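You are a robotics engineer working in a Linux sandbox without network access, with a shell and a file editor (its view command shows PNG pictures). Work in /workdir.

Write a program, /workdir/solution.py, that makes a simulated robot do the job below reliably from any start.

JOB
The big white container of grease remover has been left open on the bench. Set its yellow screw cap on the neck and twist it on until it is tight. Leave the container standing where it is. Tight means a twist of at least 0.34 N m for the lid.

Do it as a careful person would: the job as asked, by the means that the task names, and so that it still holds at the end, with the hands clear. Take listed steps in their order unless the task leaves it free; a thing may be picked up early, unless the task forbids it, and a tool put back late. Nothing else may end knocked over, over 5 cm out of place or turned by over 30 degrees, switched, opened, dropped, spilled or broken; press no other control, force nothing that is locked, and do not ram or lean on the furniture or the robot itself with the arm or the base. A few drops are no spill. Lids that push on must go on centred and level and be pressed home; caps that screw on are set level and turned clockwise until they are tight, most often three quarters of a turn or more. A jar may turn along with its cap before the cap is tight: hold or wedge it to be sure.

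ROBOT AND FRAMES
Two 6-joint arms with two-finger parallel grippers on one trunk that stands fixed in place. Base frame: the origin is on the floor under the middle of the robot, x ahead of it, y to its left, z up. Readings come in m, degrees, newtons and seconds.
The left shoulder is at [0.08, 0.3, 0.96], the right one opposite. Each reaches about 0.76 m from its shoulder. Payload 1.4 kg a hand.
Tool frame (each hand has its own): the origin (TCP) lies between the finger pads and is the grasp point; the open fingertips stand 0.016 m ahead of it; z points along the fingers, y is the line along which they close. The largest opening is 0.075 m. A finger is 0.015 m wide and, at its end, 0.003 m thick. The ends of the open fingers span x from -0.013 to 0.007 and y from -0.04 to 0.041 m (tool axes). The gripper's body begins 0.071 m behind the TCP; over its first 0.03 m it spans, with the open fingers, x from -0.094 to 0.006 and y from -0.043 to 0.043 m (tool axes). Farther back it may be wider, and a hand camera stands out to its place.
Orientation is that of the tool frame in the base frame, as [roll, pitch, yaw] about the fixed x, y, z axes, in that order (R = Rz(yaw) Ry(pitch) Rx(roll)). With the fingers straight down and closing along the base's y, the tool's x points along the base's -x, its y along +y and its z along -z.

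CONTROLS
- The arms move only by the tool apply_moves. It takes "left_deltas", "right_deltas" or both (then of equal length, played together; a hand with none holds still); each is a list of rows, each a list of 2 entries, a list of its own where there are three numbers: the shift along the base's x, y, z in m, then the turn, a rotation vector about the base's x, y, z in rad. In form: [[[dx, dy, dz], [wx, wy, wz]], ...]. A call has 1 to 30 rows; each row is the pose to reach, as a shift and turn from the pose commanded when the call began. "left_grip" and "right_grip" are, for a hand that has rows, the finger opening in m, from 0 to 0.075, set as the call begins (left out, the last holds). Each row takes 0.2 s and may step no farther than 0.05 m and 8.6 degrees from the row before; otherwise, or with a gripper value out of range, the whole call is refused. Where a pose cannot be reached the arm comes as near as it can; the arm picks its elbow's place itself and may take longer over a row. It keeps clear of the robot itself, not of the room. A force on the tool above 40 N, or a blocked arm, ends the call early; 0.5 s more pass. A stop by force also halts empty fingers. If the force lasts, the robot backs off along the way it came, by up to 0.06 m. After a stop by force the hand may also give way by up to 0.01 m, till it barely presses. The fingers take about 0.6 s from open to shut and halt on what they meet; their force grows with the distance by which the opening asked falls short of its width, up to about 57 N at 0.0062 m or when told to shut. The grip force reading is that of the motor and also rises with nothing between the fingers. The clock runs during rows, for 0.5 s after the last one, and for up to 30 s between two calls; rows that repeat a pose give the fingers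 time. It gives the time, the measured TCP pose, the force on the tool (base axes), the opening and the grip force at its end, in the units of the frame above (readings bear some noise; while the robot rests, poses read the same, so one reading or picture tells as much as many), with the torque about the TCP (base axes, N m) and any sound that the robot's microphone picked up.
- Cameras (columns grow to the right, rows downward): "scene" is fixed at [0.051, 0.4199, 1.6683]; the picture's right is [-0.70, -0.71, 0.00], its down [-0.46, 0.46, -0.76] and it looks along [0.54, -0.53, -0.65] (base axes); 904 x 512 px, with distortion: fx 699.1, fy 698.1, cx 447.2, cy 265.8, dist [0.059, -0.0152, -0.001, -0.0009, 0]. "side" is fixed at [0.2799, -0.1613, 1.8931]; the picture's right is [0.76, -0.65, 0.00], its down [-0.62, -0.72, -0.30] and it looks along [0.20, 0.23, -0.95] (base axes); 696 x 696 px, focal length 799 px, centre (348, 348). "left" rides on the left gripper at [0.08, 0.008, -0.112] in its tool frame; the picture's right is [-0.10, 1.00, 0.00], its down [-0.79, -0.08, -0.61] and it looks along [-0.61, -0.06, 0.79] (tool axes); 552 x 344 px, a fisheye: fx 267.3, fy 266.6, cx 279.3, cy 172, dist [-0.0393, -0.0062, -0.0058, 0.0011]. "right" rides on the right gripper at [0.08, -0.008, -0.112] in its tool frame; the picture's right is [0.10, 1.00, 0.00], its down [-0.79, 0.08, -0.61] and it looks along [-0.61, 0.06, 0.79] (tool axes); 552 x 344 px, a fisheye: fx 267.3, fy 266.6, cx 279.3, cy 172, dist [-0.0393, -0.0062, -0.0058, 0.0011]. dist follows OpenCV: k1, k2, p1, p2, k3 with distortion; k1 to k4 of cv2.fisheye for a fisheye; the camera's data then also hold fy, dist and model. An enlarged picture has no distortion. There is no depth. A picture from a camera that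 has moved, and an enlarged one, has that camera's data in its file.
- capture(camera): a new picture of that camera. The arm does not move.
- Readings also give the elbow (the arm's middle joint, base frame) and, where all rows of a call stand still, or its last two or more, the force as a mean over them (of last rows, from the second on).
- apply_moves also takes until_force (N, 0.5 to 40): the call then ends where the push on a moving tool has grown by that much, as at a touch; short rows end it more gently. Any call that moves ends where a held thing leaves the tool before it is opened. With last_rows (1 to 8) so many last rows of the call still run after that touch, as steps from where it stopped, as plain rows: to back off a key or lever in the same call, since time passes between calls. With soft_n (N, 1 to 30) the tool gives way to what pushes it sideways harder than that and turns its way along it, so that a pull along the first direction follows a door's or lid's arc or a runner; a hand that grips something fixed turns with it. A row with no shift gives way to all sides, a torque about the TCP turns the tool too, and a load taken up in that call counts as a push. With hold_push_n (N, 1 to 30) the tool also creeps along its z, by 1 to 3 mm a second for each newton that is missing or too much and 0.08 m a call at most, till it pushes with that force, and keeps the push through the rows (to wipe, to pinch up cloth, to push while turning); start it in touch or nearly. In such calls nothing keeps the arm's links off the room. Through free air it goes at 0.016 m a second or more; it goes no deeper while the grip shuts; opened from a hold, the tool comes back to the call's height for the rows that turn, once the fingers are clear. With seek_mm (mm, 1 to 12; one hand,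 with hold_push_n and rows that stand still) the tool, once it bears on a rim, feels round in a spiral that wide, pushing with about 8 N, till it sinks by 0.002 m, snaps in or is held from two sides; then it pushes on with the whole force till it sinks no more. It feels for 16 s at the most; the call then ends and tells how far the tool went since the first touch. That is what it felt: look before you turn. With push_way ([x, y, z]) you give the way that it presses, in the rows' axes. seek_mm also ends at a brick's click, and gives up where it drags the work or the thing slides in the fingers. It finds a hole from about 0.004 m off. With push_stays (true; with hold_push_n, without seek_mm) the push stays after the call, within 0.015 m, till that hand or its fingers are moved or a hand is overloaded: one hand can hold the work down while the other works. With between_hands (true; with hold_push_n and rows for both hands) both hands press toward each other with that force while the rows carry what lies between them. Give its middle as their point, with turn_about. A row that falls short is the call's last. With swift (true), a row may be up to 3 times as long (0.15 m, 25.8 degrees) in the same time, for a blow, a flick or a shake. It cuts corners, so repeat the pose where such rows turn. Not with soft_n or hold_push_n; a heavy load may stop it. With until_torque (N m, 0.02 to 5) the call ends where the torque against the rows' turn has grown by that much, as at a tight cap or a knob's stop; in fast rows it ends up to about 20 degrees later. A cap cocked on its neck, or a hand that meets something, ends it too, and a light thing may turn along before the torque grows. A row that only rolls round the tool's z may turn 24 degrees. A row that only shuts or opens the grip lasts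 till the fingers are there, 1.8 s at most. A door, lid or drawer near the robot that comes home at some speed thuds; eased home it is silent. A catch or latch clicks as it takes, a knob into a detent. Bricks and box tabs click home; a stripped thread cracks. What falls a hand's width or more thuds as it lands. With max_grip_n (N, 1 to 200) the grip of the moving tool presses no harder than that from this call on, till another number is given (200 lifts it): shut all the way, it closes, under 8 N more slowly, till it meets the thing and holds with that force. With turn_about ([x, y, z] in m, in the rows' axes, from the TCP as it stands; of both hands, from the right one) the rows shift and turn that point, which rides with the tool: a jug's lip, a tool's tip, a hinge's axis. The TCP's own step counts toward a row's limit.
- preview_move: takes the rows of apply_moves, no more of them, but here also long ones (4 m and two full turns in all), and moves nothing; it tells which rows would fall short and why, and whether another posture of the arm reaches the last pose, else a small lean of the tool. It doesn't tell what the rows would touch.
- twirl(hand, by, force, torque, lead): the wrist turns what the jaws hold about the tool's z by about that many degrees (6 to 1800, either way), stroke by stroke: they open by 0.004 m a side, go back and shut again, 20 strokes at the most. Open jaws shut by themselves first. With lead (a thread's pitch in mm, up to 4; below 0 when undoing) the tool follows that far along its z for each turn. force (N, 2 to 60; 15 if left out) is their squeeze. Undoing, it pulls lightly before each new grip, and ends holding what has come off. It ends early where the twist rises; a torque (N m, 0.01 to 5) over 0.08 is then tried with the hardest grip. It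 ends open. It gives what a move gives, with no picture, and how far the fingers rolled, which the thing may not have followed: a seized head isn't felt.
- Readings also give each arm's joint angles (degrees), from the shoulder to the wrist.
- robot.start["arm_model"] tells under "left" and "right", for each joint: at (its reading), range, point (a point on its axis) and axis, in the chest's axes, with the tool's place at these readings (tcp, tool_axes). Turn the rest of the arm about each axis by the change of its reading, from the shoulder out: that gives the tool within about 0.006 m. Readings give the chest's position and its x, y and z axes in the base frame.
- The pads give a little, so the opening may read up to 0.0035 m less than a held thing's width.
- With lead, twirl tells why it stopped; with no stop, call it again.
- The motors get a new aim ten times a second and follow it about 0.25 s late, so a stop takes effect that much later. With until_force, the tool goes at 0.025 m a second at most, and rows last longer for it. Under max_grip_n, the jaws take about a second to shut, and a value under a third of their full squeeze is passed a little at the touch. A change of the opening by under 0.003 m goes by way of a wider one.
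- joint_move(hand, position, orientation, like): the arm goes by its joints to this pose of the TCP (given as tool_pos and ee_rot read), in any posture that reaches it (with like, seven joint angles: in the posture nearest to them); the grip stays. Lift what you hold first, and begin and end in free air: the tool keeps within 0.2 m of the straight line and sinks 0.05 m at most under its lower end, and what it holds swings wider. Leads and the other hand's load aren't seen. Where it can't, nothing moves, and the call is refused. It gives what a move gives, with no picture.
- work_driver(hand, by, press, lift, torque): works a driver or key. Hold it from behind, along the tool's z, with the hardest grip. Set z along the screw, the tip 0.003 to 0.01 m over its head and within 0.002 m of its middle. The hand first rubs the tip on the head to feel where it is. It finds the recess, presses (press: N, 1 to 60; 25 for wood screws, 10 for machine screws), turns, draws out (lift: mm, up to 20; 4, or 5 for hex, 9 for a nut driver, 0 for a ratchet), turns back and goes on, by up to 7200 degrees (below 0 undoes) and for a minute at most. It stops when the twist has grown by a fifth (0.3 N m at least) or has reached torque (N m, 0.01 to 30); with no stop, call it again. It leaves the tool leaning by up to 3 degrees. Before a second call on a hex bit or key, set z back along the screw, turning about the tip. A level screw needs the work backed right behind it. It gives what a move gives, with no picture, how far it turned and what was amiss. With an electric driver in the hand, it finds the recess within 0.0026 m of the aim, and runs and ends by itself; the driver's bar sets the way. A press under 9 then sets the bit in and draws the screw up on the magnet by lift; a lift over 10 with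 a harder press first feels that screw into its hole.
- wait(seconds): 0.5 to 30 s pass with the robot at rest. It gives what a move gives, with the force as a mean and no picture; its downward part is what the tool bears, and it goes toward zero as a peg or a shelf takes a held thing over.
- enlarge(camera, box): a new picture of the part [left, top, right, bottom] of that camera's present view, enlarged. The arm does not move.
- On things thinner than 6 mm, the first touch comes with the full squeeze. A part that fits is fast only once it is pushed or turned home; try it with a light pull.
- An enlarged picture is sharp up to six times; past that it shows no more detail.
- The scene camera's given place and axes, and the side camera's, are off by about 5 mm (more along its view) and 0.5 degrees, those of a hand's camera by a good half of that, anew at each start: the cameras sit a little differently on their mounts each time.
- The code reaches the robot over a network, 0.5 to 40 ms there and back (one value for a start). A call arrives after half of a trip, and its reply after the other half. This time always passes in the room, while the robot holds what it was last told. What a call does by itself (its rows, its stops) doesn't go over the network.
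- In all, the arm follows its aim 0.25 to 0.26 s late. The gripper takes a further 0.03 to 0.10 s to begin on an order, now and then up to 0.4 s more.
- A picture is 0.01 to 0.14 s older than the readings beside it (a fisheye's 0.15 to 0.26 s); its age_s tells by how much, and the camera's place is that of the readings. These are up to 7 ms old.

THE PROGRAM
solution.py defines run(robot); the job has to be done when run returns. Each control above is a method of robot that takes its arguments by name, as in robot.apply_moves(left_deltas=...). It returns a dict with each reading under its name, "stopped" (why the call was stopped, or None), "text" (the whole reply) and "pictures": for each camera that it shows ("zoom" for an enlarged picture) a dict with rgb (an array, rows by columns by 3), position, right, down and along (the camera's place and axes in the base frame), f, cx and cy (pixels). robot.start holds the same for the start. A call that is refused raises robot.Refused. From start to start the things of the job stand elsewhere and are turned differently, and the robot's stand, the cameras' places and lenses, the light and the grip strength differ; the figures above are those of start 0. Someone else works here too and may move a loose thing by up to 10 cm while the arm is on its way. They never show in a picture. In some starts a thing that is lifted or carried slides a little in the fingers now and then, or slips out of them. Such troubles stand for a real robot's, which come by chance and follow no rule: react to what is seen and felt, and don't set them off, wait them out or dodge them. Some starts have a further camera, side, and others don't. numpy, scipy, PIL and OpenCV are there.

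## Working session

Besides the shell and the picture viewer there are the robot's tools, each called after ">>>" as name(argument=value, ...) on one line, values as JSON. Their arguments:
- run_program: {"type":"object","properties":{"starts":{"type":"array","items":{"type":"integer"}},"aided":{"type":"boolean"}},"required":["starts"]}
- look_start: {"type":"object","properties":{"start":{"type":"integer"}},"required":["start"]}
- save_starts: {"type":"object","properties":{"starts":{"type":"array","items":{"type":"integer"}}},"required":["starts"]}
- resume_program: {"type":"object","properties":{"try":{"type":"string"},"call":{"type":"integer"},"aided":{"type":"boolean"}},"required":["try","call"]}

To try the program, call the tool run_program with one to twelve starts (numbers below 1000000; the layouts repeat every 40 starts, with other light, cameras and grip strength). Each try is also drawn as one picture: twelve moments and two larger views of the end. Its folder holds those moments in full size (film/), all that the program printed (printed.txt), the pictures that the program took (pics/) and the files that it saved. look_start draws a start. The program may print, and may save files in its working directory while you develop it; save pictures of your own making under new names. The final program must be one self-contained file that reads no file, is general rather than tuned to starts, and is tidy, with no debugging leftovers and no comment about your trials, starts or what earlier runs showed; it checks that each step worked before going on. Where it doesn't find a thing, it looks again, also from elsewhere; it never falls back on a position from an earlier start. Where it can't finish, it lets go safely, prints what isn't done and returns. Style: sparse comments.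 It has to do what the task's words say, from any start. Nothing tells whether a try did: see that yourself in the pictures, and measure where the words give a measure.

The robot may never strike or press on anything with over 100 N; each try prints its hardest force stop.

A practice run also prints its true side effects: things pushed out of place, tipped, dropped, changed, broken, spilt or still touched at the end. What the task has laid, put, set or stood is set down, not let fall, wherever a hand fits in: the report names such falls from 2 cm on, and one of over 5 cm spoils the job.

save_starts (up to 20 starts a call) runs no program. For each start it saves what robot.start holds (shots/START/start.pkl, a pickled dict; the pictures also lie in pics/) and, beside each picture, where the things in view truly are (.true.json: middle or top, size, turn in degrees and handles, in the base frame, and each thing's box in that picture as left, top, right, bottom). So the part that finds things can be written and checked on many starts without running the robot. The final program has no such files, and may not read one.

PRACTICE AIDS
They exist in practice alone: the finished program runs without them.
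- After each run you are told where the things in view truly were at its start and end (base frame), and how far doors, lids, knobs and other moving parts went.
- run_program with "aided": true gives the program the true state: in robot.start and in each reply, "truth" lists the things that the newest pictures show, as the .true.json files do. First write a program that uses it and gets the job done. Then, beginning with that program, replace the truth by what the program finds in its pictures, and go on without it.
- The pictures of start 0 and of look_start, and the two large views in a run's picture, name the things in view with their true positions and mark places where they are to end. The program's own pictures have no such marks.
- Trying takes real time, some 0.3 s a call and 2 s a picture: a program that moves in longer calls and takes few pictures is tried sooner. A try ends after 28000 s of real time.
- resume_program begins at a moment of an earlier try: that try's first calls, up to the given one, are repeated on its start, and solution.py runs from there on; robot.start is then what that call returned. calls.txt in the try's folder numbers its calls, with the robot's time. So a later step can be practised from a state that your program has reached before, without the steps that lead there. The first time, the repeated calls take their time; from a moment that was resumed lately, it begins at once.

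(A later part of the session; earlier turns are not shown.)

```bash
cd /workdir && cat src/80_job.py
```

```text
ATTEMPTS = 7


class Job:
    def __init__(self, robot):
        self.body, self.room = Body(robot), Room()
        self.arms = [Arm(self.body, side) for side in ("left", "right")]
        self.scout = Scout(self.body, self.room, self.arms)
        self.busy, self.hold = None, None  # the arm that is at the cap, and its hold while it carries it
        self.capper, self.seated, self.tight = self.arms[0], False, False

    def approach(self, arm, true, guess, reach):
        """Sight the cap with the arm's own camera, from higher up if need be, and set the arm right by it."""
        for extra in (0.0, 0.005, 0.01):
            if extra:
                place, axes = arm.pose()
                arm.glide((place + 0.012 * UP - 0.012 * axes[:, 2], axes))
            fit = self.scout.own_view(arm, guess, reach=reach + extra)
            if fit.share > 0.6 and norm(fit.centre - guess) < 1.3 * (reach + extra):
                return arm.calibrate(fit, true)
        raise Setback("the cap is not where it was seen")

    def take(self, arm, cap):
        arm.shut()
        if not arm.holds_cap():
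            raise Setback("the fingers missed the cap")
        self.hold, self.room.cap = Hold(arm, cap, UP), None

    def check_hold(self):
        arm = self.hold.arm
        self.body.settle()
        if not arm.holds_cap():
            raise Setback("the cap slipped from the fingers")
        fit = self.scout.own_view(arm, *self.hold.cap())
        if fit.ok:
            self.hold = Hold(arm, fit.centre, fit.axis)

    def pick(self, arm, yaw, pitch):
        scout, seen = self.scout, self.room.cap
        scout.travel(arm, arm.reach(*viewing_pose(seen, yaw, pitch, FAR)))
        scout.check_jug()
        scout.check_cap()
        cap = self.approach(arm, seen, seen, 0.05)
        self.busy = arm
        arm.glide(viewing_pose(cap, yaw, pitch, NEAR))
        cap = self.approach(arm, seen, cap, 0.015)
        arm.glide(grip_pose(cap, yaw, pitch, 0.008, 0.014), grip_pose(cap, yaw, pitch), step=0.012, settle=1)
        place, axes = self.lift(arm, cap, pitch)
        cap = place + axes @ self.hold.centre
        if np.abs((grip_pose(cap, yaw, pitch)[0] - place) @ axes)[[0, 2]].max() > 0.006:
            log("regrip", grip_pose(cap, yaw, pitch)[0] - place)  # DEV
            arm.glide((place + 0.02 * UP, axes), (place, axes), step=0.012, settle=1)
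            self.hold, self.room.cap = None, cap
            arm.open()
            arm.glide(grip_pose(cap, yaw, pitch), settle=1)
            self.lift(arm, cap, pitch)
        scout.check_jug()

    def lift(self, arm, cap, pitch):
        """Grip the cap, lift it and see how it sits; gives the pose in which it was gripped."""
        self.take(arm, cap)
        place, axes = arm.pose()
        arm.glide((place + 0.02 * UP, axes), (place + carrying_height(pitch) * UP, axes))
        self.check_hold()
        return place, axes

    def carry(self, goal):
        arm = self.hold.arm
        arm.swing(level_route(self.room, arm, arm.pose(), goal, self.scout.other_balls(arm)))
        self.check_hold()

    def set_down(self, spot, yaw):
        arm = self.hold.arm
        self.carry(self.hold.pose(yaw, spot + carrying_height(self.hold.pitch) * UP))
        arm.glide(*[self.hold.pose(yaw, spot + up * UP) for up in (0.02, 0.004, -0.002)], step=0.012)
        self.hold, self.room.cap = None, spot
        self.let_go(arm)

    def let_go(self, arm):
        """Open the fingers, back away from the cap and go to rest."""
        if arm is self.busy:
            arm.relax()
            arm.open()
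            place, axes = arm.pose()
            arm.follow(arm.line([(place - back * axes[:, 2] + up * UP, axes) for back, up in ((0.02, 0.01), (0.08, 0.025))])[0])
            self.busy = None
        self.scout.travel(arm, arm.rest)
        if arm.reading("grip_width") < 0.07:
            arm.open()

    def put_back(self):
        """Return the cap in the hand to a free place on the bench."""
        room, arm = self.room, self.hold.arm
        arm.relax()
        cap = self.hold.cap()[0]
        if norm(cap - room.mouth) < 0.07:
            place, axes = arm.pose()
            lifted = place + max(MOUTH_Z + CAP_ON_THREAD + 0.03 - cap[2], 0.02) * UP
            arm.follow(arm.line([(lifted, axes), (lifted - 0.08 * heading(arm.yaw()), axes)])[0])
        self.check_hold()
        with suppress(Setback):
            self.scout.check_jug()
        spots = edge_spots(room)
        merit, yaws, _ = best_grips(room, arm, spots, [self.hold.pitch])
        best = np.argmax(merit - 0.05 * norm(spots - cap))
        self.set_down(spots[best], yaws[best])

    def withdraw(self):
        for arm in sorted(self.arms, key=lambda arm: arm is self.busy):
            if self.hold and self.hold.arm is arm and arm.holds_cap():
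                self.put_back()
            self.let_go(arm)
            arm.offset = np.zeros(6)
        self.hold = None

    def ready_cap(self):
        """Choose the capping arm, and its pitch and yaw for a side grip; the cap may have to be moved first."""
        for enough in (0.085, 0.055, 0.02):
            self.capper, level, yaw = side_grip_plan(self.room, self.arms, enough)
            log("plan", self.capper.side, level, yaw)  # DEV
            if yaw is not None:
                return self.capper, level, yaw
            arm, pitch, yaw, spot, spot_yaw = staging_plan(self.room, self.arms, self.capper, level)
            log("stage", arm.side, pitch, yaw, spot, spot_yaw)  # DEV
            self.pick(arm, yaw, pitch)
            self.set_down(spot, spot_yaw)
            self.scout.survey()
        raise Setback("the cap does not come to lie where it can be gripped")

    def set_cap_on(self):
        room, scout = self.room, self.scout
        arm, pitch, yaw = self.ready_cap()
        facing = arm.facing(room.mouth)
        standoff = standoff_pose(room.mouth, facing, pitch)
        route = level_route(room, arm, grip_pose(room.cap, yaw, pitch, up=carrying_height(pitch)), standoff, scout.other_balls(arm))
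        stroke = arm.solve(*grip_pose(room.mouth, facing + np.array([-30, 0, 30]), pitch))[0]
        viewing = arm.solve(*viewing_pose(room.cap, yaw, pitch, FAR))[0]
        scout.post_watch(scout.other(arm), facing, arm.balls(np.vstack([route[::3], stroke, viewing])))
        self.pick(arm, yaw, pitch)
        self.carry(standoff)
        scout.check_neck()
        checkpoint(self, "standoff", yaw=facing)  # DEV
        self.seat(facing)

    def sight_held_cap(self, hold, reach=0.012):
        """The hold as the cameras round the neck have it, which makes up for the arm's own errors."""
        self.body.settle()
        if not hold.arm.holds_cap():
            raise Setback("the cap slipped from the fingers")
        fit = self.scout.all_views(*hold.cap(), reach)
        if not fit.ok or fit.error > 0.003:
            raise Setback("the cap in the hand is not clearly seen")
        return Hold(hold.arm, fit.centre, fit.axis)

    def seat(self, yaw):
        """Set the cap level on the neck, and rock it round under a light push till it slides down."""
        arm, mouth, ways = self.hold.arm, self.room.mouth, heading(yaw + np.array([0, 90]))

        def pose(up, out=(0, 0), lean=(0, 0)):
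            """For the cap so many mm over the thread, shifted (mm) and leant (degrees) ahead and left."""
            centre = mouth + (CAP_ON_THREAD + 0.001 * up) * UP + 0.001 * np.dot(out, ways)
            return hold.pose(yaw, centre, unit(UP + np.radians(lean) @ ways))

        def offset():
            return self.sight_held_cap(hold, 0.02).cap()[0] - mouth

        hold = self.sight_held_cap(self.hold, 0.03)
        for attempt in range(5):
            for up in (16, 8, 8, 8, 8):
                arm.glide(pose(up))
                hold = self.sight_held_cap(hold)
                if up == 8 and norm((hold.cap()[0] - mouth)[:2]) < 0.0013:
                    break
            arm.glide(pose(2), pose(-5), pose(-12))
            for push in (8, 12, 16):
                height = offset()[2]
                if height < CAP_SEATED + 0.007 or (push > 8 and height > CAP_ON_THREAD - 0.002):
                    break
                ring = heading(np.linspace(0, 360 * (-1)**attempt, 13))[:, :2]
                arm.glide(*[pose(-push, -way * [3, 5 if push == 8 else 2], 4 * way) for way in ring], pose(-push - 6))
            if push == 16 or height < CAP_SEATED + 0.007:
                arm.glide(pose(-16), effort=(1.5, 0))
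                if (np.abs(offset() - CAP_SEATED * UP) < 0.0035).all():
                    arm.relax()
                    arm.open()
                    self.hold, self.seated = None, True
                    checkpoint(self, "seated")  # DEV
                    return
            arm.glide(pose(0), pose(16))
            self.check_hold()
        raise Setback("the cap does not go over the neck")

    def reach_for_cap(self):
        """Bring the open fingers of the better placed hand round the cap on the neck."""
        room = self.room
        arm = max(self.arms, key=lambda arm: capping_plan(room, arm)[0])
        true, yaw, pitch = room.mouth + CAP_SEATED * UP, arm.facing(room.mouth), turning_plan(room, arm, 0.003)[1]
        self.scout.travel(arm, arm.reach(*grip_pose(true, yaw, pitch, 0.09, 0.02)))
        cap = self.approach(arm, true, true, 0.05)
        self.busy = arm
        arm.glide(grip_pose(cap, yaw, pitch, 0.045, 0.012))
        cap = self.approach(arm, true, cap, 0.015)
        arm.glide(grip_pose(cap, yaw, pitch), step=0.012)
        if not self.seated:
            arm.trim_height(cap[2])
            self.take(arm, cap)
            raise Setback("the cap does not sit right on the neck")

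    def tighten(self):
        arm, true = self.busy, self.room.mouth + CAP_SEATED * UP
        turner, cap = Turner(self.scout, arm), arm.pose()[0]
        arm.glide(sighting_pose(cap, arm.yaw(), turner.pitch), step=0.012)
        self.approach(arm, true, cap, 0.02)
        self.tight = turner.tighten()
        if not self.tight and turner.turned > 720:
            self.seated = False
            raise Setback("the cap does not take the thread")
        if not self.tight:
            raise Trouble("the cap does not take the full twist")
        self.let_go(arm)
        self.scout.all_views(true)  # DEV

    def work(self):
        self.scout.survey()
        if not self.room.capped:
            self.seated = self.tight = False
            self.set_cap_on()
            self.tighten()
        elif not self.tight:
            self.reach_for_cap()
            self.tighten()
        else:
            return True
        return False


def run(robot):
    robot = Counting(robot)  # DEV
    job = Job(robot)
    while sum(arm.setbacks for arm in job.arms) < ATTEMPTS:
        try:
            job.withdraw()
            if job.work():
                print("Done: the cap is on the container and tight.")
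                return
        except Setback as setback:
            job.capper.setbacks += 1
            print(f"Setback: {setback}.")
        except (Trouble, robot.Refused) as trouble:
            print(f"Giving up: {trouble}.")
            break
    for _ in range(2):
        with suppress(Setback, robot.Refused):
            job.withdraw()
    if not job.tight:
        print("Not done: the cap is", "on the neck but not tight." if job.seated else "not screwed on.")
```

```bash
cd /workdir && cat src/10_base.py src/50_arm.py src/60_room.py
```

```text
"""Screw the yellow cap onto the grease remover container.

The neck is too high and far for a grip from above, so the cap is held from the side. The hand
camera then hangs below the fingers, which is why the cap is first set down near the bench's edge.
The free hand's camera watches the neck while the cap is seated; it is then turned stroke by stroke.
"""
from contextlib import suppress
from functools import cached_property

import cv2
import numpy as np
from scipy.ndimage import map_coordinates, maximum_filter
from scipy.optimize import least_squares
from scipy.spatial import ConvexHull
from scipy.spatial.transform import Rotation

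UP = np.array([0.0, 0.0, 1.0])
BENCH_Z = 0.80
MOUTH_Z = BENCH_Z + 0.271
NECK_RADIUS = 0.021
CAP_RADIUS = 0.024
CAP_HEIGHT = 0.022
CAP_ON_BENCH = BENCH_Z + CAP_HEIGHT / 2
CAP_ON_THREAD = 0.023  # the cap's middle above the mouth where it first meets the thread
CAP_SEATED = 0.007  # and where it has slid down over it
WIDE_OPEN = 0.075
GRIP_FORCE = 45
TIGHT = 0.34


class Trouble(Exception):
    """The job cannot go on."""


class Setback(Exception):
    """A step went wrong; it is worth looking again and starting over."""


def norm(v):
    return np.linalg.norm(v, axis=-1)


def unit(v):
    return v / (norm(v)[..., None] + 1e-12)


def rot(vector):
    return Rotation.from_rotvec(vector).as_matrix()


def rotvec(matrix):
    return Rotation.from_matrix(matrix.reshape(-1, 3, 3)).as_rotvec().reshape(matrix.shape[:-1])


def turn_between(a, b):
    axis = np.cross(a, b)
    return rot(unit(axis) * np.arctan2(norm(axis), a @ b))


def angle_between(a, b):
    return np.degrees(np.arctan2(norm(np.cross(a, b)), a @ b))


def heading(degrees):
    angle = np.radians(degrees)
    return np.stack([np.cos(angle), np.sin(angle), np.zeros_like(angle)], -1)


def bearing(vector):
    return np.degrees(np.arctan2(vector[..., 1], vector[..., 0]))


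def tool_axes(yaw, pitch):
    """Fingers along the heading yaw, dipped by pitch, closing level, camera below."""
    yaw, dip = np.broadcast_arrays(yaw, np.radians(pitch))
    z = heading(yaw) * np.cos(dip)[..., None] - UP * np.sin(dip)[..., None]
    y = heading(yaw + 90)
    return np.stack([np.cross(y, z), y, z], -1)


def grid(*values):
    return [column.ravel() for column in np.meshgrid(*values, indexing="ij")]


def circle(axis, count):
    u = unit(np.cross(axis, [0.0, 1.0, 0.0] if abs(axis[1]) < 0.9 else [1.0, 0.0, 0.0]))
    a = np.linspace(0, 2 * np.pi, count, endpoint=False)[:, None]
    return np.cos(a) * u + np.sin(a) * np.cross(axis, u)


def tipped(axis, lean):
    """The axis leant by two small angles."""
    return unit(axis + lean @ circle(axis, 4)[:2])


class Body:
    """The robot, its latest readings and pictures, and the corrections of its cameras' poses."""

    def __init__(self, robot):
        self.robot, self.readings = robot, robot.start
        self.fixed = [name for name in ("side", "scene") if name in robot.start["pictures"]]
        self.latest, self.corrections = {}, {camera: (np.eye(3), np.zeros(3)) for camera in self.fixed}
        self.still = True

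    def move(self, **arguments):
        self.readings, self.still = self.robot.apply_moves(**arguments), False
        self.dev(arguments)  # DEV
        return self.readings

    def settle(self):
        if not self.still:
            self.readings, self.still = self.robot.wait(seconds=0.5), True
            self.dev()  # DEV

    def view(self, camera, picture):
        return View(picture, camera not in self.fixed).moved(*self.corrections[camera])

    def look(self, camera):
        self.latest[camera] = self.view(camera, self.robot.capture(camera=camera)["pictures"][camera])
        return self.latest[camera]

    def zoom(self, camera, point, radius):
        """An enlarged picture round a point, for a camera that has not moved since its last look."""
        view = self.latest[camera]
        middle = view.project(point)
        if not view.inside(middle, 10):
            return None
        self.settle()
        half = max(radius / view.pixel_size(point), 24)
        box = np.r_[np.maximum(middle - half, 0), np.minimum(middle + half, view.size)]
        reply = self.robot.enlarge(camera=camera, box=[int(side) for side in box])
        return self.view(camera, reply["pictures"]["zoom"])

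    def anchor(self, camera, seen, axis, true):
        """Correct a camera's pose so that what it has at seen, along axis, stands upright at true."""
        turn = turn_between(axis, UP)
        shift = true - turn @ seen
        old_turn, old_shift = self.corrections[camera]
        self.corrections[camera] = turn @ old_turn, turn @ old_shift + shift
        self.latest[camera].moved(turn, shift)


JOINTS = [0, 1, 3, 4, 5, 6]
EASE = 4
STIFFNESS = np.array([80.0, 80.0, 80.0, 10.0, 10.0, 10.0])  # N m per radian
# Balls (x, y, z, radius in the tool frame) round the open fingers, the camera and the gripper's body.
FINGER_BALLS = [[x, y * side, z, r] for side in (1, -1)
                for x, y, z, r in ([-0.003, 0.036, 0.008, 0.008], [-0.008, 0.036, -0.015, 0.011], [-0.018, 0.034, -0.045, 0.016])]
CAMERA_BALLS = [[0.085, 0, -0.118, 0.018], [0.055, 0, -0.118, 0.008], [0.03, 0, -0.118, 0.008]]
PALM_BALLS = [[x, y, -0.09, 0.022] for x in (-0.018, -0.072) for y in (-0.026, 0.026)] + [[-0.043, 0, -0.135, 0.042]]
HAND_BALLS = np.array(FINGER_BALLS + CAMERA_BALLS + PALM_BALLS)
BALL_RADII = np.r_[HAND_BALLS[:, 3], [0.045] * 9]
BEHIND_FINGERS = np.arange(len(BALL_RADII)) >= len(FINGER_BALLS)


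def eased(path):
    """The path after its first point, begun and ended slowly so that the arm does not ring."""
    at = np.cumsum(np.convolve(np.ones(len(path) - 1), np.ones(EASE) / EASE))
    return np.column_stack([np.interp(at, np.arange(len(path)), column) for column in path.T])


class Arm:
    """One arm's kinematics, and moves that allow for the friction in its soft joints."""

    def __init__(self, body, side):
        start = body.robot.start
        model = start["arm_model"][side]
        chest, frame = np.array(start["chest position"]), np.array(start["chest axes"])
        self.body, self.side = body, side
        self.zero = np.radians(model["at"])[JOINTS]
        self.range = np.radians(model["range"])[JOINTS]
        self.safe_range = self.range + np.radians([3, -3])
        self.safe_range[2, 0] = np.radians(32)  # a straighter elbow makes the arm jump
        self.points = np.array(model["point"])[JOINTS] @ frame + chest
        self.axes = unit(np.array(model["axis"])[JOINTS] @ frame)
        self.tcp = np.array(model["tcp"]) @ frame + chest
        self.tool = Rotation.from_matrix((np.array(model["tool_axes"]) @ frame).T).as_matrix()
        self.offset = np.zeros(6)  # true joint angles less those read
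        self.bias = np.radians([0, 0.1, 0.08, 0.03, 0, 0])  # angles read less those aimed at
        self.rest = self.aim = self.posture()
        self.effort = np.zeros(2)  # the downward push and the clockwise twist that the aim provides for
        self.setbacks = 0
        place, axes = self.read_pose()
        camera = View(start["pictures"][side])
        self.lens, self.lens_axes = (camera.pos - place) @ axes, axes.T @ camera.axes

    @property
    def limits(self):
        return self.safe_range + self.offset[:, None]

    def reading(self, name):
        return np.array(self.body.readings[f"{self.side}_{name}"], float)

    def read_pose(self):
        return self.reading("tool_pos"), Rotation.from_euler("xyz", self.reading("ee_rot"), degrees=True).as_matrix()

    def posture(self):
        return self.solve(*self.read_pose(), np.radians(self.reading("joint angles"))[JOINTS], self.range)[0] + self.offset

    def pose(self):
        return self.forward(self.posture())[:2]

    def look(self):
        self.body.settle()
        (read_place, read_axes), (place, axes) = self.read_pose(), self.pose()
        turn = axes @ read_axes.T
        self.body.corrections[self.side] = turn, place - turn @ read_place
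        return self.body.look(self.side)

    def calibrate(self, fit, true):
        """Find the joint offsets by which the cap that the hand's camera has seen stands upright at true."""
        q = self.posture()
        place, axes = self.forward(q)[:2]
        point, way = (fit.centre - place) @ axes, fit.axis @ axes
        tilt_sd = np.radians(0.5 + 10 * max(0.92 - fit.share, 0))

        def misfit(change):
            tcp, tool = self.forward(q + change)[:2]
            return np.r_[(tcp + tool @ point - true) / [0.0025, 0.0025, 0.0005], (tool @ way)[:2] / tilt_sd,
                         change / np.radians([1, 1, 1.5, 2.5, 2, 2.5])]

        change = least_squares(misfit, np.zeros(6)).x
        self.offset = self.offset + change
        log("calibrate", self.side, ((true - fit.centre) * 1e3).round(1), np.degrees(self.offset).round(1), misfit(change)[:5].round(1))  # DEV
        tcp, tool = self.forward(q + change)[:2]
        return tcp + tool @ point

    def holds_cap(self):
        return abs(self.reading("grip_width") - 2 * CAP_RADIUS + 0.002) < 0.005 and self.reading("gripper_force") > 8

    def facing(self, point):
        return bearing(point - self.points[0])

    def yaw(self):
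        return bearing(self.pose()[1][:, 1] @ rot(UP * np.pi / 2))

    def forward(self, q):
        """TCP, tool axes, joint points and joint axes, for one posture or many."""
        turn, shift = np.eye(3) + np.zeros(q.shape[:-1] + (1, 1)), 0.0
        points, axes = [], []
        for point, axis, angle in zip(self.points, self.axes, np.moveaxis(q - self.zero, -1, 0)):
            points.append(turn @ point + shift)
            axes.append(turn @ axis)
            cross, angle = np.cross(np.eye(3), axis), np.asarray(angle)[..., None, None]
            turn = turn @ (np.eye(3) + np.sin(angle) * cross + (1 - np.cos(angle)) * (cross @ cross))
            shift = points[-1] - turn @ point
        return turn @ self.tcp + shift, turn @ self.tool, np.stack(points, -2), np.stack(axes, -2)

    def solve(self, place, axes, seed=np.radians([0, 40, 75, 0, 90, 0]), limits=None):
        """Postures for tool poses, and whether each is reached."""
        low, high = (self.limits if limits is None else limits).T
        q = seed + np.zeros(np.broadcast_shapes(place.shape[:-1], axes.shape[:-2]) + (1,))
        for _ in range(30):
            tcp, tool, points, ways = self.forward(q)
            miss = np.concatenate([place - tcp, 0.2 * rotvec(axes @ np.swapaxes(tool, -1, -2))], -1)
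            if norm(miss).max() < 2e-5:
                break
            rates = np.concatenate([np.cross(ways, tcp[..., None, :] - points), 0.2 * ways], -1)
            step = np.linalg.solve(rates @ np.swapaxes(rates, -1, -2) + 1e-5 * np.eye(6), rates @ miss[..., None])[..., 0]
            q = np.clip(q + step * 0.35 / np.maximum(np.abs(step).max(-1, keepdims=True), 0.35), low, high)
        return q, norm(miss) < 0.001

    def reach(self, place, axes):
        q, reached = self.solve(place, axes)
        if not reached:
            raise Setback(f"a pose is out of the {self.side} arm's reach")
        return q

    def solve_near(self, places, axes):
        """Postures for a row of poses; where one is out of reach, the hand's pitch gives way."""
        q, reached = self.solve(places, axes, self.posture())
        for dip in sorted(np.r_[-12:0, 1:13], key=abs):
            if reached.all():
                break
            left = np.flatnonzero(~reached)
            q[left], reached[left] = self.solve(places[left], axes[left] @ rot([0, np.radians(dip), 0]), q[left])
        return q, reached.all()

    def balls(self, q):
        tcp, tool, points, _ = self.forward(q)
        hand = tcp[..., None, :] + HAND_BALLS[:, :3] @ np.swapaxes(tool, -1, -2)
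        chain = points[..., [1, 2, 2, 2, 2, 3, 4, 4, 1], :], points[..., [2, 3, 3, 3, 3, 4, 5, 5, 2], :]
        share = np.array([0.75, 0, 0.25, 0.5, 0.75, 0, 0, 0.7, 0.4])[:, None]
        return np.concatenate([hand, chain[0] * (1 - share) + chain[1] * share], -2)

    def slack(self, q):
        lever = norm((self.forward(q)[0] - self.points[1])[:2])
        return np.radians([0.17, 0.15 + 1.03 * lever, 0.46, 0.28, 0.26, 0.26])

    def send(self, aims, **options):
        rows, last = [], self.aim
        for aim in aims:
            places, axes = self.forward(np.array([last, aim]))[:2]
            count = int(max(norm(places[1] - places[0]) / 0.042, norm(rotvec(axes[1] @ axes[0].T)) / np.radians(7.8))) + 1
            rows += list(np.linspace(last, aim, count + 1)[1:])
            last = aim
        for first in range(0, len(rows), 30):
            part = rows[first:first + 30]
            places, axes = self.forward(np.array([self.aim] + part))[:2]
            deltas = np.stack([places[1:] - places[0], rotvec(axes[1:] @ axes[0].T)], 1)
            reply = self.body.move(**{f"{self.side}_deltas": deltas.tolist()}, **options)
            self.aim = part[-1]
            fault = reply["stopped"] or next((key for key in reply if "out of reach" in key), None)
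            if fault:
                self.aim, self.effort = self.posture() - self.offset, np.zeros(2)
                raise Setback(fault)

    def strain(self, q, effort):
        """How far the soft joints must be aimed past a posture to push down and twist clockwise."""
        tcp, _, points, ways = self.forward(q)
        return -(effort[0] * np.cross(ways, tcp - points) + effort[1] * ways)[:, 2] / STIFFNESS

    def follow(self, path, effort=(0.0, 0.0)):
        """Lead the joints through these postures, aiming past each by the slack that friction leaves."""
        last = self.posture()
        path = eased(np.vstack([last, path]))
        lead = self.aim - self.strain(last, self.effort) - (last - self.offset - self.bias)
        aims = []
        for q, share in zip(path, np.linspace(0, 1, len(path) + 1)[1:]):
            slack = self.slack(q)
            way = np.clip((q - last) / np.radians(0.12), -1, 1)
            lead = slack * way + (1 - np.abs(way)) * np.clip(lead + last - q, -slack, slack)
            aims.append(q - self.offset - self.bias + lead + self.strain(q, self.effort + share * (effort - self.effort)))
            last = q
        self.effort = np.array(effort, float)
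        self.send(np.clip(aims, *(self.safe_range + np.radians([-2, 2])).T))

    def relax(self, change=0.0):
        """Aim the joints at where they stand, or that little way from it."""
        aim = self.posture() - self.offset - self.bias + change + self.slack(self.posture()) * np.sign(change)
        count = 2 + int(self.effort[0])
        self.effort = np.zeros(2)
        self.send(np.linspace(self.aim, aim, count + 1)[1:])

    def trim_height(self, height):
        """Set the TCP's height by the wrist, which is far more exact than the joints before it."""
        for _ in range(4):
            self.body.settle()
            tcp, _, points, ways = self.forward(self.posture())
            if abs(height - tcp[2]) < 0.003:
                return
            self.relax(np.eye(6)[3] * (height - tcp[2]) / np.cross(ways[3], tcp - points[3])[2])

    def swing(self, path):
        """A long move through free air; where it ends tells how the joints hang."""
        self.follow(path)
        miss = self.posture() - path[-1]
        if np.abs(miss).max() > np.radians(6):
            raise Setback(f"the {self.side} arm did not arrive")
        self.bias = self.bias + 0.6 * miss

    def line(self, poses, step=0.02, turn=5.0):
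        """Postures along straight lines from here through the poses, and whether all are reached."""
        place, axes = self.pose()
        places, turns = [], []
        for goal, goal_axes in poses:
            spin = rotvec(goal_axes @ axes.T)
            count = int(max(norm(goal - place) / step, np.degrees(norm(spin)) / turn)) + 1
            shares = np.linspace(0, 1, count + 1)[1:, None]
            places.append(place + shares * (goal - place))
            turns.append(rot(shares * spin) @ axes)
            place, axes = goal, goal_axes
        return self.solve_near(np.vstack(places), np.vstack(turns))

    def glide(self, *poses, step=0.02, turn=5.0, settle=0, effort=(0.0, 0.0)):
        path, reached = self.line(poses, step, turn)
        if not reached:
            raise Setback(f"a pose is out of the {self.side} arm's reach")
        self.follow(path, effort)
        for _ in range(settle):
            if norm(self.pose()[0] - poses[-1][0]) > 0.002:
                self.follow(path[-1:])

    def open(self):
        self.send([self.aim], **{f"{self.side}_grip": WIDE_OPEN})

    def shut(self):
        self.send([self.aim], **{f"{self.side}_grip": 0.0}, max_grip_n=GRIP_FORCE)


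class Hold:
    """Where the cap sits in a hand, in the tool's frame."""

    def __init__(self, arm, centre, axis):
        place, axes = arm.pose()
        self.arm, self.centre, self.axis = arm, (centre - place) @ axes, axis @ axes
        self.pitch = np.degrees(np.arctan2(-self.axis[2], -self.axis[0]))

    def cap(self):
        place, axes = self.arm.pose()
        return place + axes @ self.centre, axes @ self.axis

    def pose(self, yaw, centre, axis=UP):
        """The tool's pose that puts the cap at this centre, along this axis."""
        axes = tool_axes(yaw, self.pitch)
        axes = turn_between(axes @ self.axis, axis) @ axes
        return centre - axes @ self.centre, axes
JUG_FACES = [ConvexHull(part).equations for part in
             JUG_PARTS[:3] + [np.vstack([rounded_level(z, -0.022, 0.022, 0.022, 0.022) for z in (0.25, 0.285)])]]


def corner_gap(*outside):
    outside = np.stack(outside, -1)
    return norm(np.maximum(outside, 0)) + np.minimum(outside.max(-1), 0)


class Room:
    """Where the bench's edge, the container and the cap were last seen."""

    def __init__(self):
        self.edge, self.mouth, self.yaw, self.capped, self.cap = 0.44, None, 0.0, False, None

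    def bench_gap(self, balls, radii=BALL_RADII):
        """Free space from the bench, its drawer's handle, the gear to its sides and the robot's trunk."""
        x, y, z = np.moveaxis(balls - BENCH_Z * UP, -1, 0)
        ahead = self.edge - x
        return np.min([corner_gap(ahead, z), corner_gap(ahead - 0.033, z + 0.087),
                       corner_gap(ahead + 0.08, 0.4 - np.abs(y), z - 0.14), corner_gap(x - 0.1, np.abs(y) - 0.16)], 0) - radii

    def jug_gap(self, balls, radii=BALL_RADII):
        if self.mouth is None:
            return (corner_gap(self.edge - balls[..., 0], balls[..., 2] - MOUTH_Z - 0.02) - radii).min(-1)
        local = (balls - self.mouth) @ rot(UP * np.radians(self.yaw))
        gaps = corner_gap(norm(local[..., :2]) - 0.105, local[..., 2] - 0.015)
        close = gaps < 0.1
        gaps[close] = np.min([(local[close] @ faces[:, :3].T + faces[:, 3]).max(-1) for faces in JUG_FACES], 0)
        return (gaps - radii).min(-1)

    def gap(self, balls, others):
        from_robot = balls[..., :len(HAND_BALLS), 0].min(-1) - 0.2
        gaps = [self.bench_gap(balls).min(-1), self.jug_gap(balls), arm_gap(balls, others), from_robot]
        if self.cap is not None:
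            gaps.append((norm(balls - self.cap) - BALL_RADII - CAP_RADIUS).min(-1))
        return np.min(gaps, 0)


def arm_gap(balls, others):
    """Free space between postures' balls and those of the other arm in one posture or several."""
    others = others.reshape(-1, 3)
    apart = np.sqrt(np.maximum((balls**2).sum(-1)[..., None] + (others**2).sum(-1) - 2 * balls @ others.T, 0))
    return (apart - BALL_RADII[:, None] - np.resize(BALL_RADII, len(others))).min((-1, -2)) - 0.01


def joint_line(arm, start, goal):
    places = arm.forward(np.array([start, goal]))[0]
    count = int(max(np.abs(goal - start).max() / np.radians(5), norm(places[1] - places[0]) / 0.03)) + 2
    return np.linspace(start, goal, count + 1)[1:]


def free_route(room, arm, goal, others):
    """Postures from here to a goal that keep clear of everything, by way of one more if need be."""
    start = arm.posture()
    ends = room.gap(arm.balls(np.array([start, goal])), others)
    rng = np.random.default_rng(0)
    drawn_back = (start + goal) / 2 + np.radians([0, -25, 20, 0, 0, 0])
    scatter = rng.normal(size=(300, 6)) * np.radians([20, 20, 22, 25, 20, 15])
    vias = np.vstack([(start + goal) / 2, (start + goal) / 2 + 0.5 * scatter[:80], drawn_back + scatter[80:]])
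    vias = np.clip(vias, *arm.limits.T)
    lengths = norm(vias - start) + norm(vias - goal)
    best, least = None, np.inf
    for length, via in zip(np.sort(lengths), vias[np.argsort(lengths)]):
        if length > least:
            break
        path = np.vstack([joint_line(arm, start, via), joint_line(arm, via, goal)])
        leeway = np.minimum(ends[0] + 0.03 * norm(path - start), ends[1] + 0.03 * norm(path - goal)) - 0.004
        gap = room.gap(arm.balls(path), others)
        cost = length + 30 * np.maximum(np.minimum(0.06, leeway) - gap, 0).max()
        if cost < least and (gap > np.minimum(0.02, leeway)).all():
            best, least = path, cost
    if best is None:
        raise Setback(f"the {arm.side} arm finds no free way")
    return best
```

```bash
cd /workdir && cat src/70_plan.py src/75_scout.py src/78_turn.py
```

```text
CAP_AHEAD = 0.004  # of the TCP, when gripped
BACK_FROM_EDGE = 0.051
NEAR, FAR = 0.04, 0.13


def grip_pose(centre, yaw, pitch, back=0.0, up=0.0):
    """The tool's pose for a cap at this centre, drawn back and raised from it."""
    lift = np.where(np.asarray(pitch) > 20, 0.005, 0.0)[..., None]
    return centre - (back + CAP_AHEAD) * heading(yaw) + (up + lift) * UP, tool_axes(yaw, pitch)


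def viewing_pose(centre, yaw, pitch, distance):
    """A pose from which the hand's own camera sees the cap on the bench ahead of the fingers."""
    axes = tool_axes(yaw, np.maximum(pitch, 26))
    return centre - axes @ [0.028, 0, distance], axes


def sighting_pose(centre, yaw, pitch):
    """Above and behind a grip on the seated cap, so that the hand's camera sees over the container's handle."""
    return grip_pose(centre, yaw, pitch, 0.01, 0.024 - 0.0015 * pitch)


def carrying_height(pitch):
    """How far the cap is lifted off the bench; in a side grip the camera has to clear it too."""
    return 0.11 if pitch < 25 else 0.03


def standoff_pose(mouth, yaw, pitch):
    """Where the held cap waits, short of the neck and above it."""
    return grip_pose(mouth, yaw, pitch, 0.08, CAP_ON_THREAD + 0.03)


def grip_merit(room, arm, centre, yaw, pitch):
    """How much room the hand has to grip a cap on the bench in each of these ways; -inf for too little."""
    poses = [grip_pose(centre, yaw, pitch), grip_pose(centre, yaw, pitch, back=-0.006),
             viewing_pose(centre, yaw, pitch, NEAR), viewing_pose(centre, yaw, pitch, FAR)]
    q, reached = arm.solve(*map(np.stack, zip(*poses)))
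    balls = arm.balls(q)
    jug = (room.jug_gap(balls) - np.c_[[0, 0, 0, 0.02]]).min(0)
    bench = room.bench_gap(balls[[0, 2, 3]])[..., BEHIND_FINGERS].min((0, -1))
    level = np.broadcast_to(pitch, jug.shape) < 20
    bench = np.where(level, room.bench_gap(balls[0])[..., len(FINGER_BALLS):len(FINGER_BALLS) + 3].min(-1) - 0.012, bench)
    play = np.degrees(np.minimum(q[0] - arm.limits[:, 0], arm.limits[:, 1] - q[0])) / [1, 1, 3, 1, 1, 1]
    merit = (2 * np.minimum(jug, 0.035) + 2 * np.minimum(bench, 0.014) + 0.002 * np.minimum(play.min(-1), 6)
             - 0.0002 * np.abs(yaw - arm.facing(centre)))
    return np.where(reached.all(0) & (jug > 0.004) & (bench > np.where(level, 0.0, -0.012)), merit, -np.inf)


def best_grips(room, arm, centres, pitches):
    """For each centre the merit, yaw and pitch of the best grip."""
    index, swivel, pitch = grid(np.arange(len(centres)), np.arange(-48, 49, 8), pitches)
    yaw = arm.facing(centres[index]) + swivel
    merit = grip_merit(room, arm, centres[index], yaw, pitch).reshape(len(centres), -1)
    best = merit.argmax(1) + merit.shape[1] * np.arange(len(centres))
    return merit.max(1), yaw[best], pitch[best]


def edge_spots(room):
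    """Free places for the cap along the bench's edge."""
    ys = np.arange(-0.33, 0.26, 0.03)
    spots = np.column_stack([np.full(len(ys), room.edge + BACK_FROM_EDGE), ys, np.full(len(ys), CAP_ON_BENCH)])
    return spots[room.jug_gap(spots[:, None] + 0.01 * UP, CAP_RADIUS) > 0.025]


def staging_plan(room, arms, capper, pitch):
    """Which arm sets the cap down where, for the capping hand: arm, pitch, yaw, spot, yaw at the spot."""
    spots = edge_spots(room)
    worth = sum(best_grips(room, capper, spots + [overshoot, 0, 0], [pitch])[0] for overshoot in (0, 0.008))
    behind_jug = room.jug_gap(np.linspace(room.cap, spots, 12, axis=1), CAP_RADIUS) < 0.005
    worth -= 0.05 * norm(spots - room.cap) + 0.2 * behind_jug
    plans = []
    for arm in arms:
        for tilt in (55, 47, 43, 40, 37, 35, 33):
            merit, yaws, _ = best_grips(room, arm, np.vstack([room.cap, spots]), [tilt])
            total = 2 * merit[0] + merit[1:] + worth
            k = total.argmax()
            plans.append((total[k], arm, tilt, yaws[0], spots[k], yaws[k + 1]))
    total, *plan = max(plans, key=lambda plan: plan[0])
    if total == -np.inf:
        raise Setback("the hands have no room to grip the cap")
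    return plan


def turning_plan(room, arm, spare):
    """Worth, pitch, first and last yaw of the best clockwise stroke on the seated cap."""
    facing = arm.facing(room.mouth)
    yaws, pitches = facing + np.arange(-30, 30.1, 2.5), np.array([1, 3, 5, 8])
    q, reached = arm.solve(*grip_pose(room.mouth + spare * heading(facing), yaws, pitches[:, None], up=CAP_SEATED))
    gaps = room.jug_gap(arm.balls(q)[..., BEHIND_FINGERS, :], BALL_RADII[BEHIND_FINGERS])
    plans = [(0.0, pitches[0], facing, facing)]
    for pitch, usable, gap in zip(pitches, reached & (gaps > 0.003), gaps):
        for start, end in np.flatnonzero(np.diff(np.r_[False, usable, False])).reshape(-1, 2):
            plans.append((yaws[end - 1] - yaws[start] + 700 * min(gap[start:end].min(), 0.012), pitch, yaws[end - 1], yaws[start]))
    return max(plans)


def capping_plan(room, arm):
    """How well this arm can seat and turn the cap, and the pitch that suits it best."""
    facing = arm.facing(room.mouth)
    pitch, spare = grid([2, 5, 8, 11, 14], np.arange(0, 0.041, 0.004))
    hover = room.mouth + spare[:, None] * heading(facing) + (CAP_ON_THREAD + 0.012) * UP
    reached = arm.solve(*grip_pose(hover, facing, pitch + np.array([[-4], [4]])))[1].all(0)
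    worth = np.where(reached, 500 * spare - np.abs(pitch - 8), -20 - pitch)
    return turning_plan(room, arm, 0.006)[0] + worth.max(), pitch[worth.argmax()]


def side_grip_plan(room, arms, enough):
    """The capping arm, its pitch, and its yaw for gripping the cap where it lies; None if it cannot."""
    plans = []
    for arm in arms:
        worth, pitch = capping_plan(room, arm)
        merit, yaws, _ = best_grips(room, arm, np.vstack([room.cap, edge_spots(room)]), [pitch])
        ready = merit[0] > min(merit[1:].max() - 0.018, enough)
        plans.append((worth + 8 * ready - 10 * arm.setbacks, arm, pitch, yaws[0] if ready else None))
    return max(plans, key=lambda plan: plan[0])[1:]


def level_route(room, arm, start, goal, others):
    """Postures that carry the held cap from one pose to another, level and over the bench."""
    (a, a_axes), (b, b_axes) = start, goal
    x, y, z = grid(np.arange(room.edge + 0.05, 0.78, 0.035), np.arange(-0.35, 0.36, 0.035), [max(a[2], b[2])])
    vias = np.vstack([(a + b) / 2, np.column_stack([x, y, z])])
    cost = norm(vias - a) + norm(vias - b) + (vias[:, 2] > 1.0) * np.maximum(room.edge + 0.13 - vias[:, 0], 0)
    swivels = [bearing(axes[:, 1]) - 90 - arm.facing(place) for place, axes in (start, goal)]
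    pitches = [np.degrees(np.arctan2(-axes[2, 2], -axes[2, 0])) for axes in (a_axes, b_axes)]
    end_balls = arm.balls(arm.solve(np.array([a, b]), np.array([a_axes, b_axes]))[0])
    ends, bench_margin = room.jug_gap(end_balls), min(0.004, room.bench_gap(end_balls).min() - 0.003)
    for margin in (0.03, 0.012):
        for via in vias[np.argsort(cost)][:50]:
            places = np.vstack([np.linspace(u, v, int(norm(v - u) / 0.022) + 2)[1:] for u, v in ((a, via), (via, b))])
            share = np.linspace(0, 1, len(places) + 1)[1:]
            axes = tool_axes(arm.facing(places) + np.interp(share, [0, 1], swivels), np.interp(share, [0, 1], pitches))
            path, reached = arm.solve_near(places, axes)
            balls = arm.balls(path)
            leeway = np.minimum(ends[0] + 0.1 * norm(places - a), ends[1] + 0.1 * norm(places - b)) - 0.005
            if (reached and (room.jug_gap(balls) > np.minimum(margin, leeway)).all()
                    and room.bench_gap(balls).min() > bench_margin and arm_gap(balls, others).min() > 0):
                return path
    raise Setback(f"the {arm.side} arm finds no way to carry the cap")


def sight_gap(balls, eye, point):
    """How far the balls keep from the cone of sight between an eye and a cap at this point."""
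    line = (point - eye)[..., None, :]
    share = np.clip(((balls - eye[..., None, :]) * line).sum(-1) / norm(line)**2, 0, 1)
    gaps = norm(balls - eye[..., None, :] - share[..., None] * line) - BALL_RADII - 0.035 * share
    return np.where(share * norm(line) > 0.04, gaps, 1.0).min(-1)


def watching_postures(room, arm, yaw, others, eyes):
    """Postures from which this arm's camera sees the neck from beside the other hand, the best first."""
    low, high = arm.limits.T
    toward = arm.solve(*grip_pose(room.mouth - 0.2 * heading(arm.facing(room.mouth)), arm.facing(room.mouth), 10))[0][0]
    low, high = np.r_[toward - 0.9, -0.6, 0.5, low[3:] + 0.03], np.r_[toward + 0.9, 1.1, 2.2, high[3:] - 0.03]
    q = np.random.default_rng(0).uniform(low, high, (200000, 6))
    places, axes = arm.forward(q)[:2]
    lens, target = places + axes @ arm.lens, room.mouth + 0.02 * UP
    sight = unit(target - lens)
    across, down, ahead = (np.einsum("ni,nij->nj", sight, axes) @ arm.lens_axes).T
    rise = np.degrees(np.arcsin(-sight[:, 2]))
    round_by = np.abs((bearing(sight) - yaw + 180) % 360 - 180)
    cost = (np.abs(round_by - 100) / 25 + np.abs(rise - 34) / 10 + norm(target - lens) / 0.1
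            + norm(q - arm.rest) / 2 + np.abs(across))
    if eyes:  # lines of sight that cross well give the depth
        lines = unit(target - np.array(eyes))
        crossing = np.maximum(norm(np.cross(sight[:, None], lines)).max(1), norm(np.cross(lines[0], lines[-1])))
        cost += 6 * np.maximum(0.6 - crossing, 0)
    usable = (ahead > 0) & (np.abs(across) < 0.6) & (down > -0.44) & (down < np.minimum(np.abs(across) - 0.28, 0.2))
    usable &= (rise > 20) & (rise < 55) & (round_by > 35)
    best = np.flatnonzero(usable)[np.argsort(cost[usable])[:1500]]
    q, cost, balls = q[best], cost[best], arm.balls(q[best])
    gap = room.gap(balls, others)
    cost += 40 * np.maximum(0.07 - gap, 0) + sum(2.0 * (sight_gap(balls, eye, target) < 0.01) for eye in eyes)
    free = (gap > 0.03) & (sight_gap(balls, lens[best], target) > 0.005)
    return q[free][np.argsort(cost[free])]
SEARCH_LOW, SEARCH_HIGH = np.array([0.42, -0.42]), np.array([0.92, 0.46])


class Scout:
    """Keeps the room's picture true, and sights the cap with all the cameras that see the neck."""

    def __init__(self, body, room, arms):
        self.body, self.room, self.arms = body, room, arms
        self.edge_seen, self.caps, self.by_yaw, self.eyes, self.watcher = False, {}, 0, [], None

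    def other(self, arm):
        return self.arms[arm is self.arms[0]]

    def other_balls(self, arm):
        other = self.other(arm)
        return other.balls(other.posture())

    def travel(self, arm, posture):
        if np.abs(posture - arm.posture()).max() > np.radians(4):
            arm.swing(free_route(self.room, arm, posture, self.other_balls(arm)))

    def rest_arms(self):
        for arm in self.arms:
            self.travel(arm, arm.rest)

    def find_neck(self, camera, guess, reach, share=0.55):
        """The mouth's middle and axis as a camera has them, or None."""
        zoom = self.body.zoom(camera, guess, 0.04)
        if not zoom:
            return None
        centre, axis, found = fit_neck(zoom, guess, reach)
        log("neck", camera, centre, axis, round(found, 2))  # DEV
        return (centre, axis) if found >= share else None

    def find_jug(self, camera, view):
        """The mouth, the likeness by the handle's heading, and the open neck's fit (None under the cap); or None."""
        for score, mouth, by_yaw, capped in jug_sightings(view, SEARCH_LOW, SEARCH_HIGH)[:2]:
            log("jug", camera, round(score, 2), mouth, YAWS[by_yaw.argmax()], capped)  # DEV
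            if capped and score > 0.42:
                return mouth, by_yaw, None
            neck = not capped and score > 0.22 and self.find_neck(camera, mouth, 0.006)
            if neck:
                return neck[0] if view.on_hand else view.on_level(view.project(neck[0]), MOUTH_Z), by_yaw, neck
        return None

    def find_cap(self, view):
        for fit in cap_sightings(view, SEARCH_LOW, SEARCH_HIGH):
            return view.on_level(view.project(fit.centre), CAP_ON_BENCH)
        return None

    def lookouts(self):
        """Sets of views to search: as the arms stand, with the arms aside, then from each raised hand."""
        yield {camera: self.body.look(camera) for camera in self.body.fixed}
        for inward in (-30, 25):
            for arm in self.arms:
                self.travel(arm, arm.rest + np.radians([inward, -10, 0, 0, 0, 0]))
            yield {camera: self.body.look(camera) for camera in self.body.fixed}
        self.rest_arms()
        for y, yaw in ((0.2, -22), (0.1, 8), (0.33, -40)):
            for arm, side in zip(self.arms, (1, -1)):
                self.travel(arm, arm.reach(np.array([0.41, side * y, 1.16]), tool_axes(side * yaw, 58)))
                yield {arm.side: arm.look()}
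                self.rest_arms()

    def survey(self):
        """Find the bench's edge, the container and the cap."""
        room = self.room
        room.mouth, room.cap, self.caps, self.watcher = None, None, {}, None
        for views in self.lookouts():
            for camera, view in views.items():
                self.take_in(camera, view)
            if self.edge_seen and room.mouth is not None and (room.capped or room.cap is not None):
                log("survey", room.edge, room.mouth, room.yaw, room.capped, room.cap, self.eyes)  # DEV
                self.rest_arms()
                return
        raise Trouble(f"the {'bench' if not self.edge_seen else 'container' if room.mouth is None else 'cap'} is not to be seen")

    def take_in(self, camera, view):
        room = self.room
        if not self.edge_seen:
            edge, length = bench_edge(view)
            if length > 0.25:
                room.edge, self.edge_seen = edge, True
        jug = self.find_jug(camera, view)
        if jug and room.mouth is None:
            room.mouth, room.capped = np.r_[jug[0][:2], MOUTH_Z], jug[2] is None
            self.by_yaw, self.eyes = 0, []
        if jug and camera not in self.eyes and norm(jug[0] - room.mouth) < 0.05:
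            self.by_yaw = self.by_yaw + jug[1]
            room.yaw = YAWS[self.by_yaw.argmax()]
            if not view.on_hand:
                self.eyes.append(camera)
                if jug[2] and not room.capped:
                    self.body.anchor(camera, *jug[2], room.mouth)
        cap = None if jug and jug[2] is None else self.find_cap(view)
        if cap is not None and not view.on_hand:
            self.caps[camera] = cap
        if room.cap is None:
            room.cap = cap

    def check_jug(self):
        """Raise a setback if the container no longer stands where it stood."""
        room = self.room
        for camera in self.eyes:
            jug = self.find_jug(camera, self.body.look(camera))
            if jug:
                yaw = YAWS[jug[1].argmax()]
                if norm(jug[0] - room.mouth) > 0.005 or abs((yaw - room.yaw + 90) % 180 - 90) > 20:
                    room.mouth, room.yaw = jug[0], yaw
                    raise Setback("the container has been moved")
                return

    def check_cap(self):
        for camera, before in self.caps.items():
            now = self.find_cap(self.body.look(camera))
            if now is not None:
                if norm(now - before) > 0.012:
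                    self.room.cap = now
                    raise Setback("the cap has been moved")
                return

    def post_watch(self, arm, yaw, busy):
        """Put the free hand where its camera sees the neck, clear of the busy one's way."""
        room, body = self.room, self.body
        arm.shut()
        lenses = [body.latest[camera].pos for camera in self.eyes]
        postures = watching_postures(room, arm, yaw, busy, lenses)
        for posture in np.roll(postures, -20 * self.other(arm).setbacks, 0)[:60:15]:
            self.travel(arm, posture)
            self.check_jug()
            for _, guess in neck_candidates(arm.look(), room.mouth - 0.08, room.mouth + 0.08)[:2]:
                neck = self.find_neck(arm.side, guess, 0.008, 0.6)
                if neck:
                    body.anchor(arm.side, *neck, room.mouth)
                    neck = self.find_neck(arm.side, room.mouth, 0.004, 0.75)
                    if neck:
                        body.anchor(arm.side, *neck, room.mouth)
                        self.watcher = arm.side
                        return
                    break
        raise Setback("the free hand's camera does not see the neck")

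    def check_neck(self):
        neck = self.find_neck(self.watcher, self.room.mouth, 0.004)
        if not neck or norm(neck[0] - self.room.mouth) > 0.004:
            raise Setback("the neck is no longer where it was")

    def own_view(self, arm, guess, axis=UP, reach=0.012):
        """The cap as the arm's own camera has it, which is true to the fingers."""
        fit = CapFit([arm.look()], guess, axis, reach, 4.0)
        zoom = self.body.zoom(arm.side, fit.centre, 0.04) if fit.share > 0.2 else None
        if zoom:
            fit = CapFit([zoom], fit.centre, axis, 0.01, 4.0)
        log_own(self, arm, fit)  # DEV
        return fit

    def all_views(self, guess, axis=UP, reach=0.012):
        """The cap relative to the neck, as the cameras set right by the neck have it together."""
        cameras = self.eyes + [self.watcher] * bool(self.watcher)
        views = [view for view in (self.body.zoom(camera, guess, 0.035 + reach) for camera in cameras) if view]
        fit = CapFit(views, guess, axis, reach, 4.0)
        log_held(self, fit, views, guess, axis)  # DEV
        return fit
AIMED_TWIST = TIGHT + 0.1  # allows for the readings' friction
PRESS = 4.8  # N; keeps the container from turning along


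class Turner:
    """Turns the seated cap stroke by stroke. The hand's camera finds it at both ends of each."""

    def __init__(self, scout, arm):
        self.scout, self.arm = scout, arm
        _, self.pitch, self.first, self.last = turning_plan(scout.room, arm, 0.003)
        log("turning", self.pitch, self.first, self.last)  # DEV
        if self.first - self.last < 12:
            raise Setback("the hand has no room to turn the cap")
        self.ends = np.array([scout.room.mouth + CAP_SEATED * UP] * 2)
        self.idle = self.twist = self.best = self.turned = self.strained = 0.0
        self.press = PRESS

    def centre(self, yaw):
        """Where the arm's model has the cap at this yaw; an error at the wrist moves it along an arc."""
        last, first, now = np.exp(1j * np.radians([self.last, self.first, yaw]))
        share, span = (now - last) / (first - last), self.ends[1] - self.ends[0]
        return self.ends[0] + share.real * span + share.imag * np.cross(UP, span)

    def sweep(self, yaw, up=0.0):
        start = self.arm.yaw()
        yaws = np.linspace(start, yaw, int(abs(yaw - start) / 6) + 2)[1:]
        self.arm.glide(*[sighting_pose(self.centre(at) + up * UP, at, self.pitch) for at in yaws], turn=7.5)

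    def sight(self, end):
        for up, reach in ((0.0, 0.012), (0.012, 0.02)):
            self.sweep((self.last, self.first)[end], up)
            fit = self.scout.own_view(self.arm, self.ends[end], reach=reach)
            if fit.share > 0.55:
                self.ends[end] = fit.centre
                return
        raise Setback("the cap is not seen on the neck")

    def gauge_friction(self):
        """The twist that the joints' friction shows in a stroke with open fingers."""
        self.sight(1)
        twists = []
        for yaw in np.linspace(self.first, self.last, 8)[1:]:
            self.sweep(yaw)
            twists.append(self.arm.reading("moment")[2])
        self.idle = np.mean(twists)
        log("idle", np.array(twists))  # DEV

    def grip(self):
        arm = self.arm
        self.sight(0)
        for _ in range(3):
            self.sight(1)
            arm.glide(grip_pose(self.ends[1], self.first, self.pitch), step=0.012)
            arm.trim_height(self.ends[1, 2])
            if abs(arm.pose()[0][2] - self.ends[1, 2]) < 0.006:
                arm.shut()
                if arm.holds_cap() and abs(arm.pose()[0][2] - self.ends[1, 2]) < 0.008:
                    return
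                arm.open()
        raise Setback("the fingers get no good grip on the cap")

    def stroke(self, after_stop):
        """Grip, press, turn and let go; tells whether the cap would turn no further."""
        arm, before = self.arm, self.ends[1].copy()
        self.grip()
        container_slides = after_stop and norm((self.ends[1] - before)[:2]) > 0.004
        place, axes = arm.pose()
        hold = (self.ends[1] - place) @ axes
        shift, hold = -hold[1] * axes[:, 1], hold * [1, 0, 1]
        yaw = start = arm.yaw()
        twists, stuck = [0.0, 0.0], False
        try:
            arm.follow([arm.posture()], (self.press, 0.0))
            while yaw > self.last and not stuck:
                step = min(3 if self.twist > 0.12 else 6, yaw - self.last + 0.5)
                yaw -= step
                axes = tool_axes(yaw, self.pitch) @ rot([0, 0, np.arcsin(arm.pose()[1][2, 1])])
                arm.glide((self.centre(yaw) + shift - axes @ hold, axes), turn=7.5, effort=(self.press, self.twist))
                twists.append(arm.reading("moment")[2] - self.idle)
                self.twist = np.clip(0.3 * self.twist + 0.7 * twists[-1], 0, 0.7)
                self.best = max(self.best, np.mean(twists[-3:]), np.mean(twists[-2:]) - 0.04, twists[-1] * container_slides)
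                self.strained = 0.0 if max(twists[-2:]) < 0.14 and len(twists) > 3 else self.strained + step * (twists[-1] > 0.2)
                stuck = self.best > AIMED_TWIST or self.strained > 28
                log("twist", round(twists[-1], 2), round(self.twist, 2), round(self.strained))  # DEV
        except Setback:  # an arm that trails its aim too far is stopped as blocked
            self.press *= 0.75
        self.turned += start - arm.yaw()
        arm.relax()
        arm.open()
        log("stroke", self.turned, self.best, self.strained, stuck)  # DEV
        return stuck

    def tighten(self):
        """Tells whether the cap took a tight cap's twist. A stop is tried again in a fresh grip,
        unless the hand has strained for so long that the container must be turning along."""
        self.gauge_friction()
        stops = 0
        for _ in range(30):
            stops = stops + 1 if self.stroke(stops > 0) else 0
            if stops == 2 or (stops and self.strained > 20):
                return self.best > TIGHT + 0.04
            if self.turned > 720 or self.press < 0.4 * PRESS:
                break
            self.best = 0.0
        return False
```

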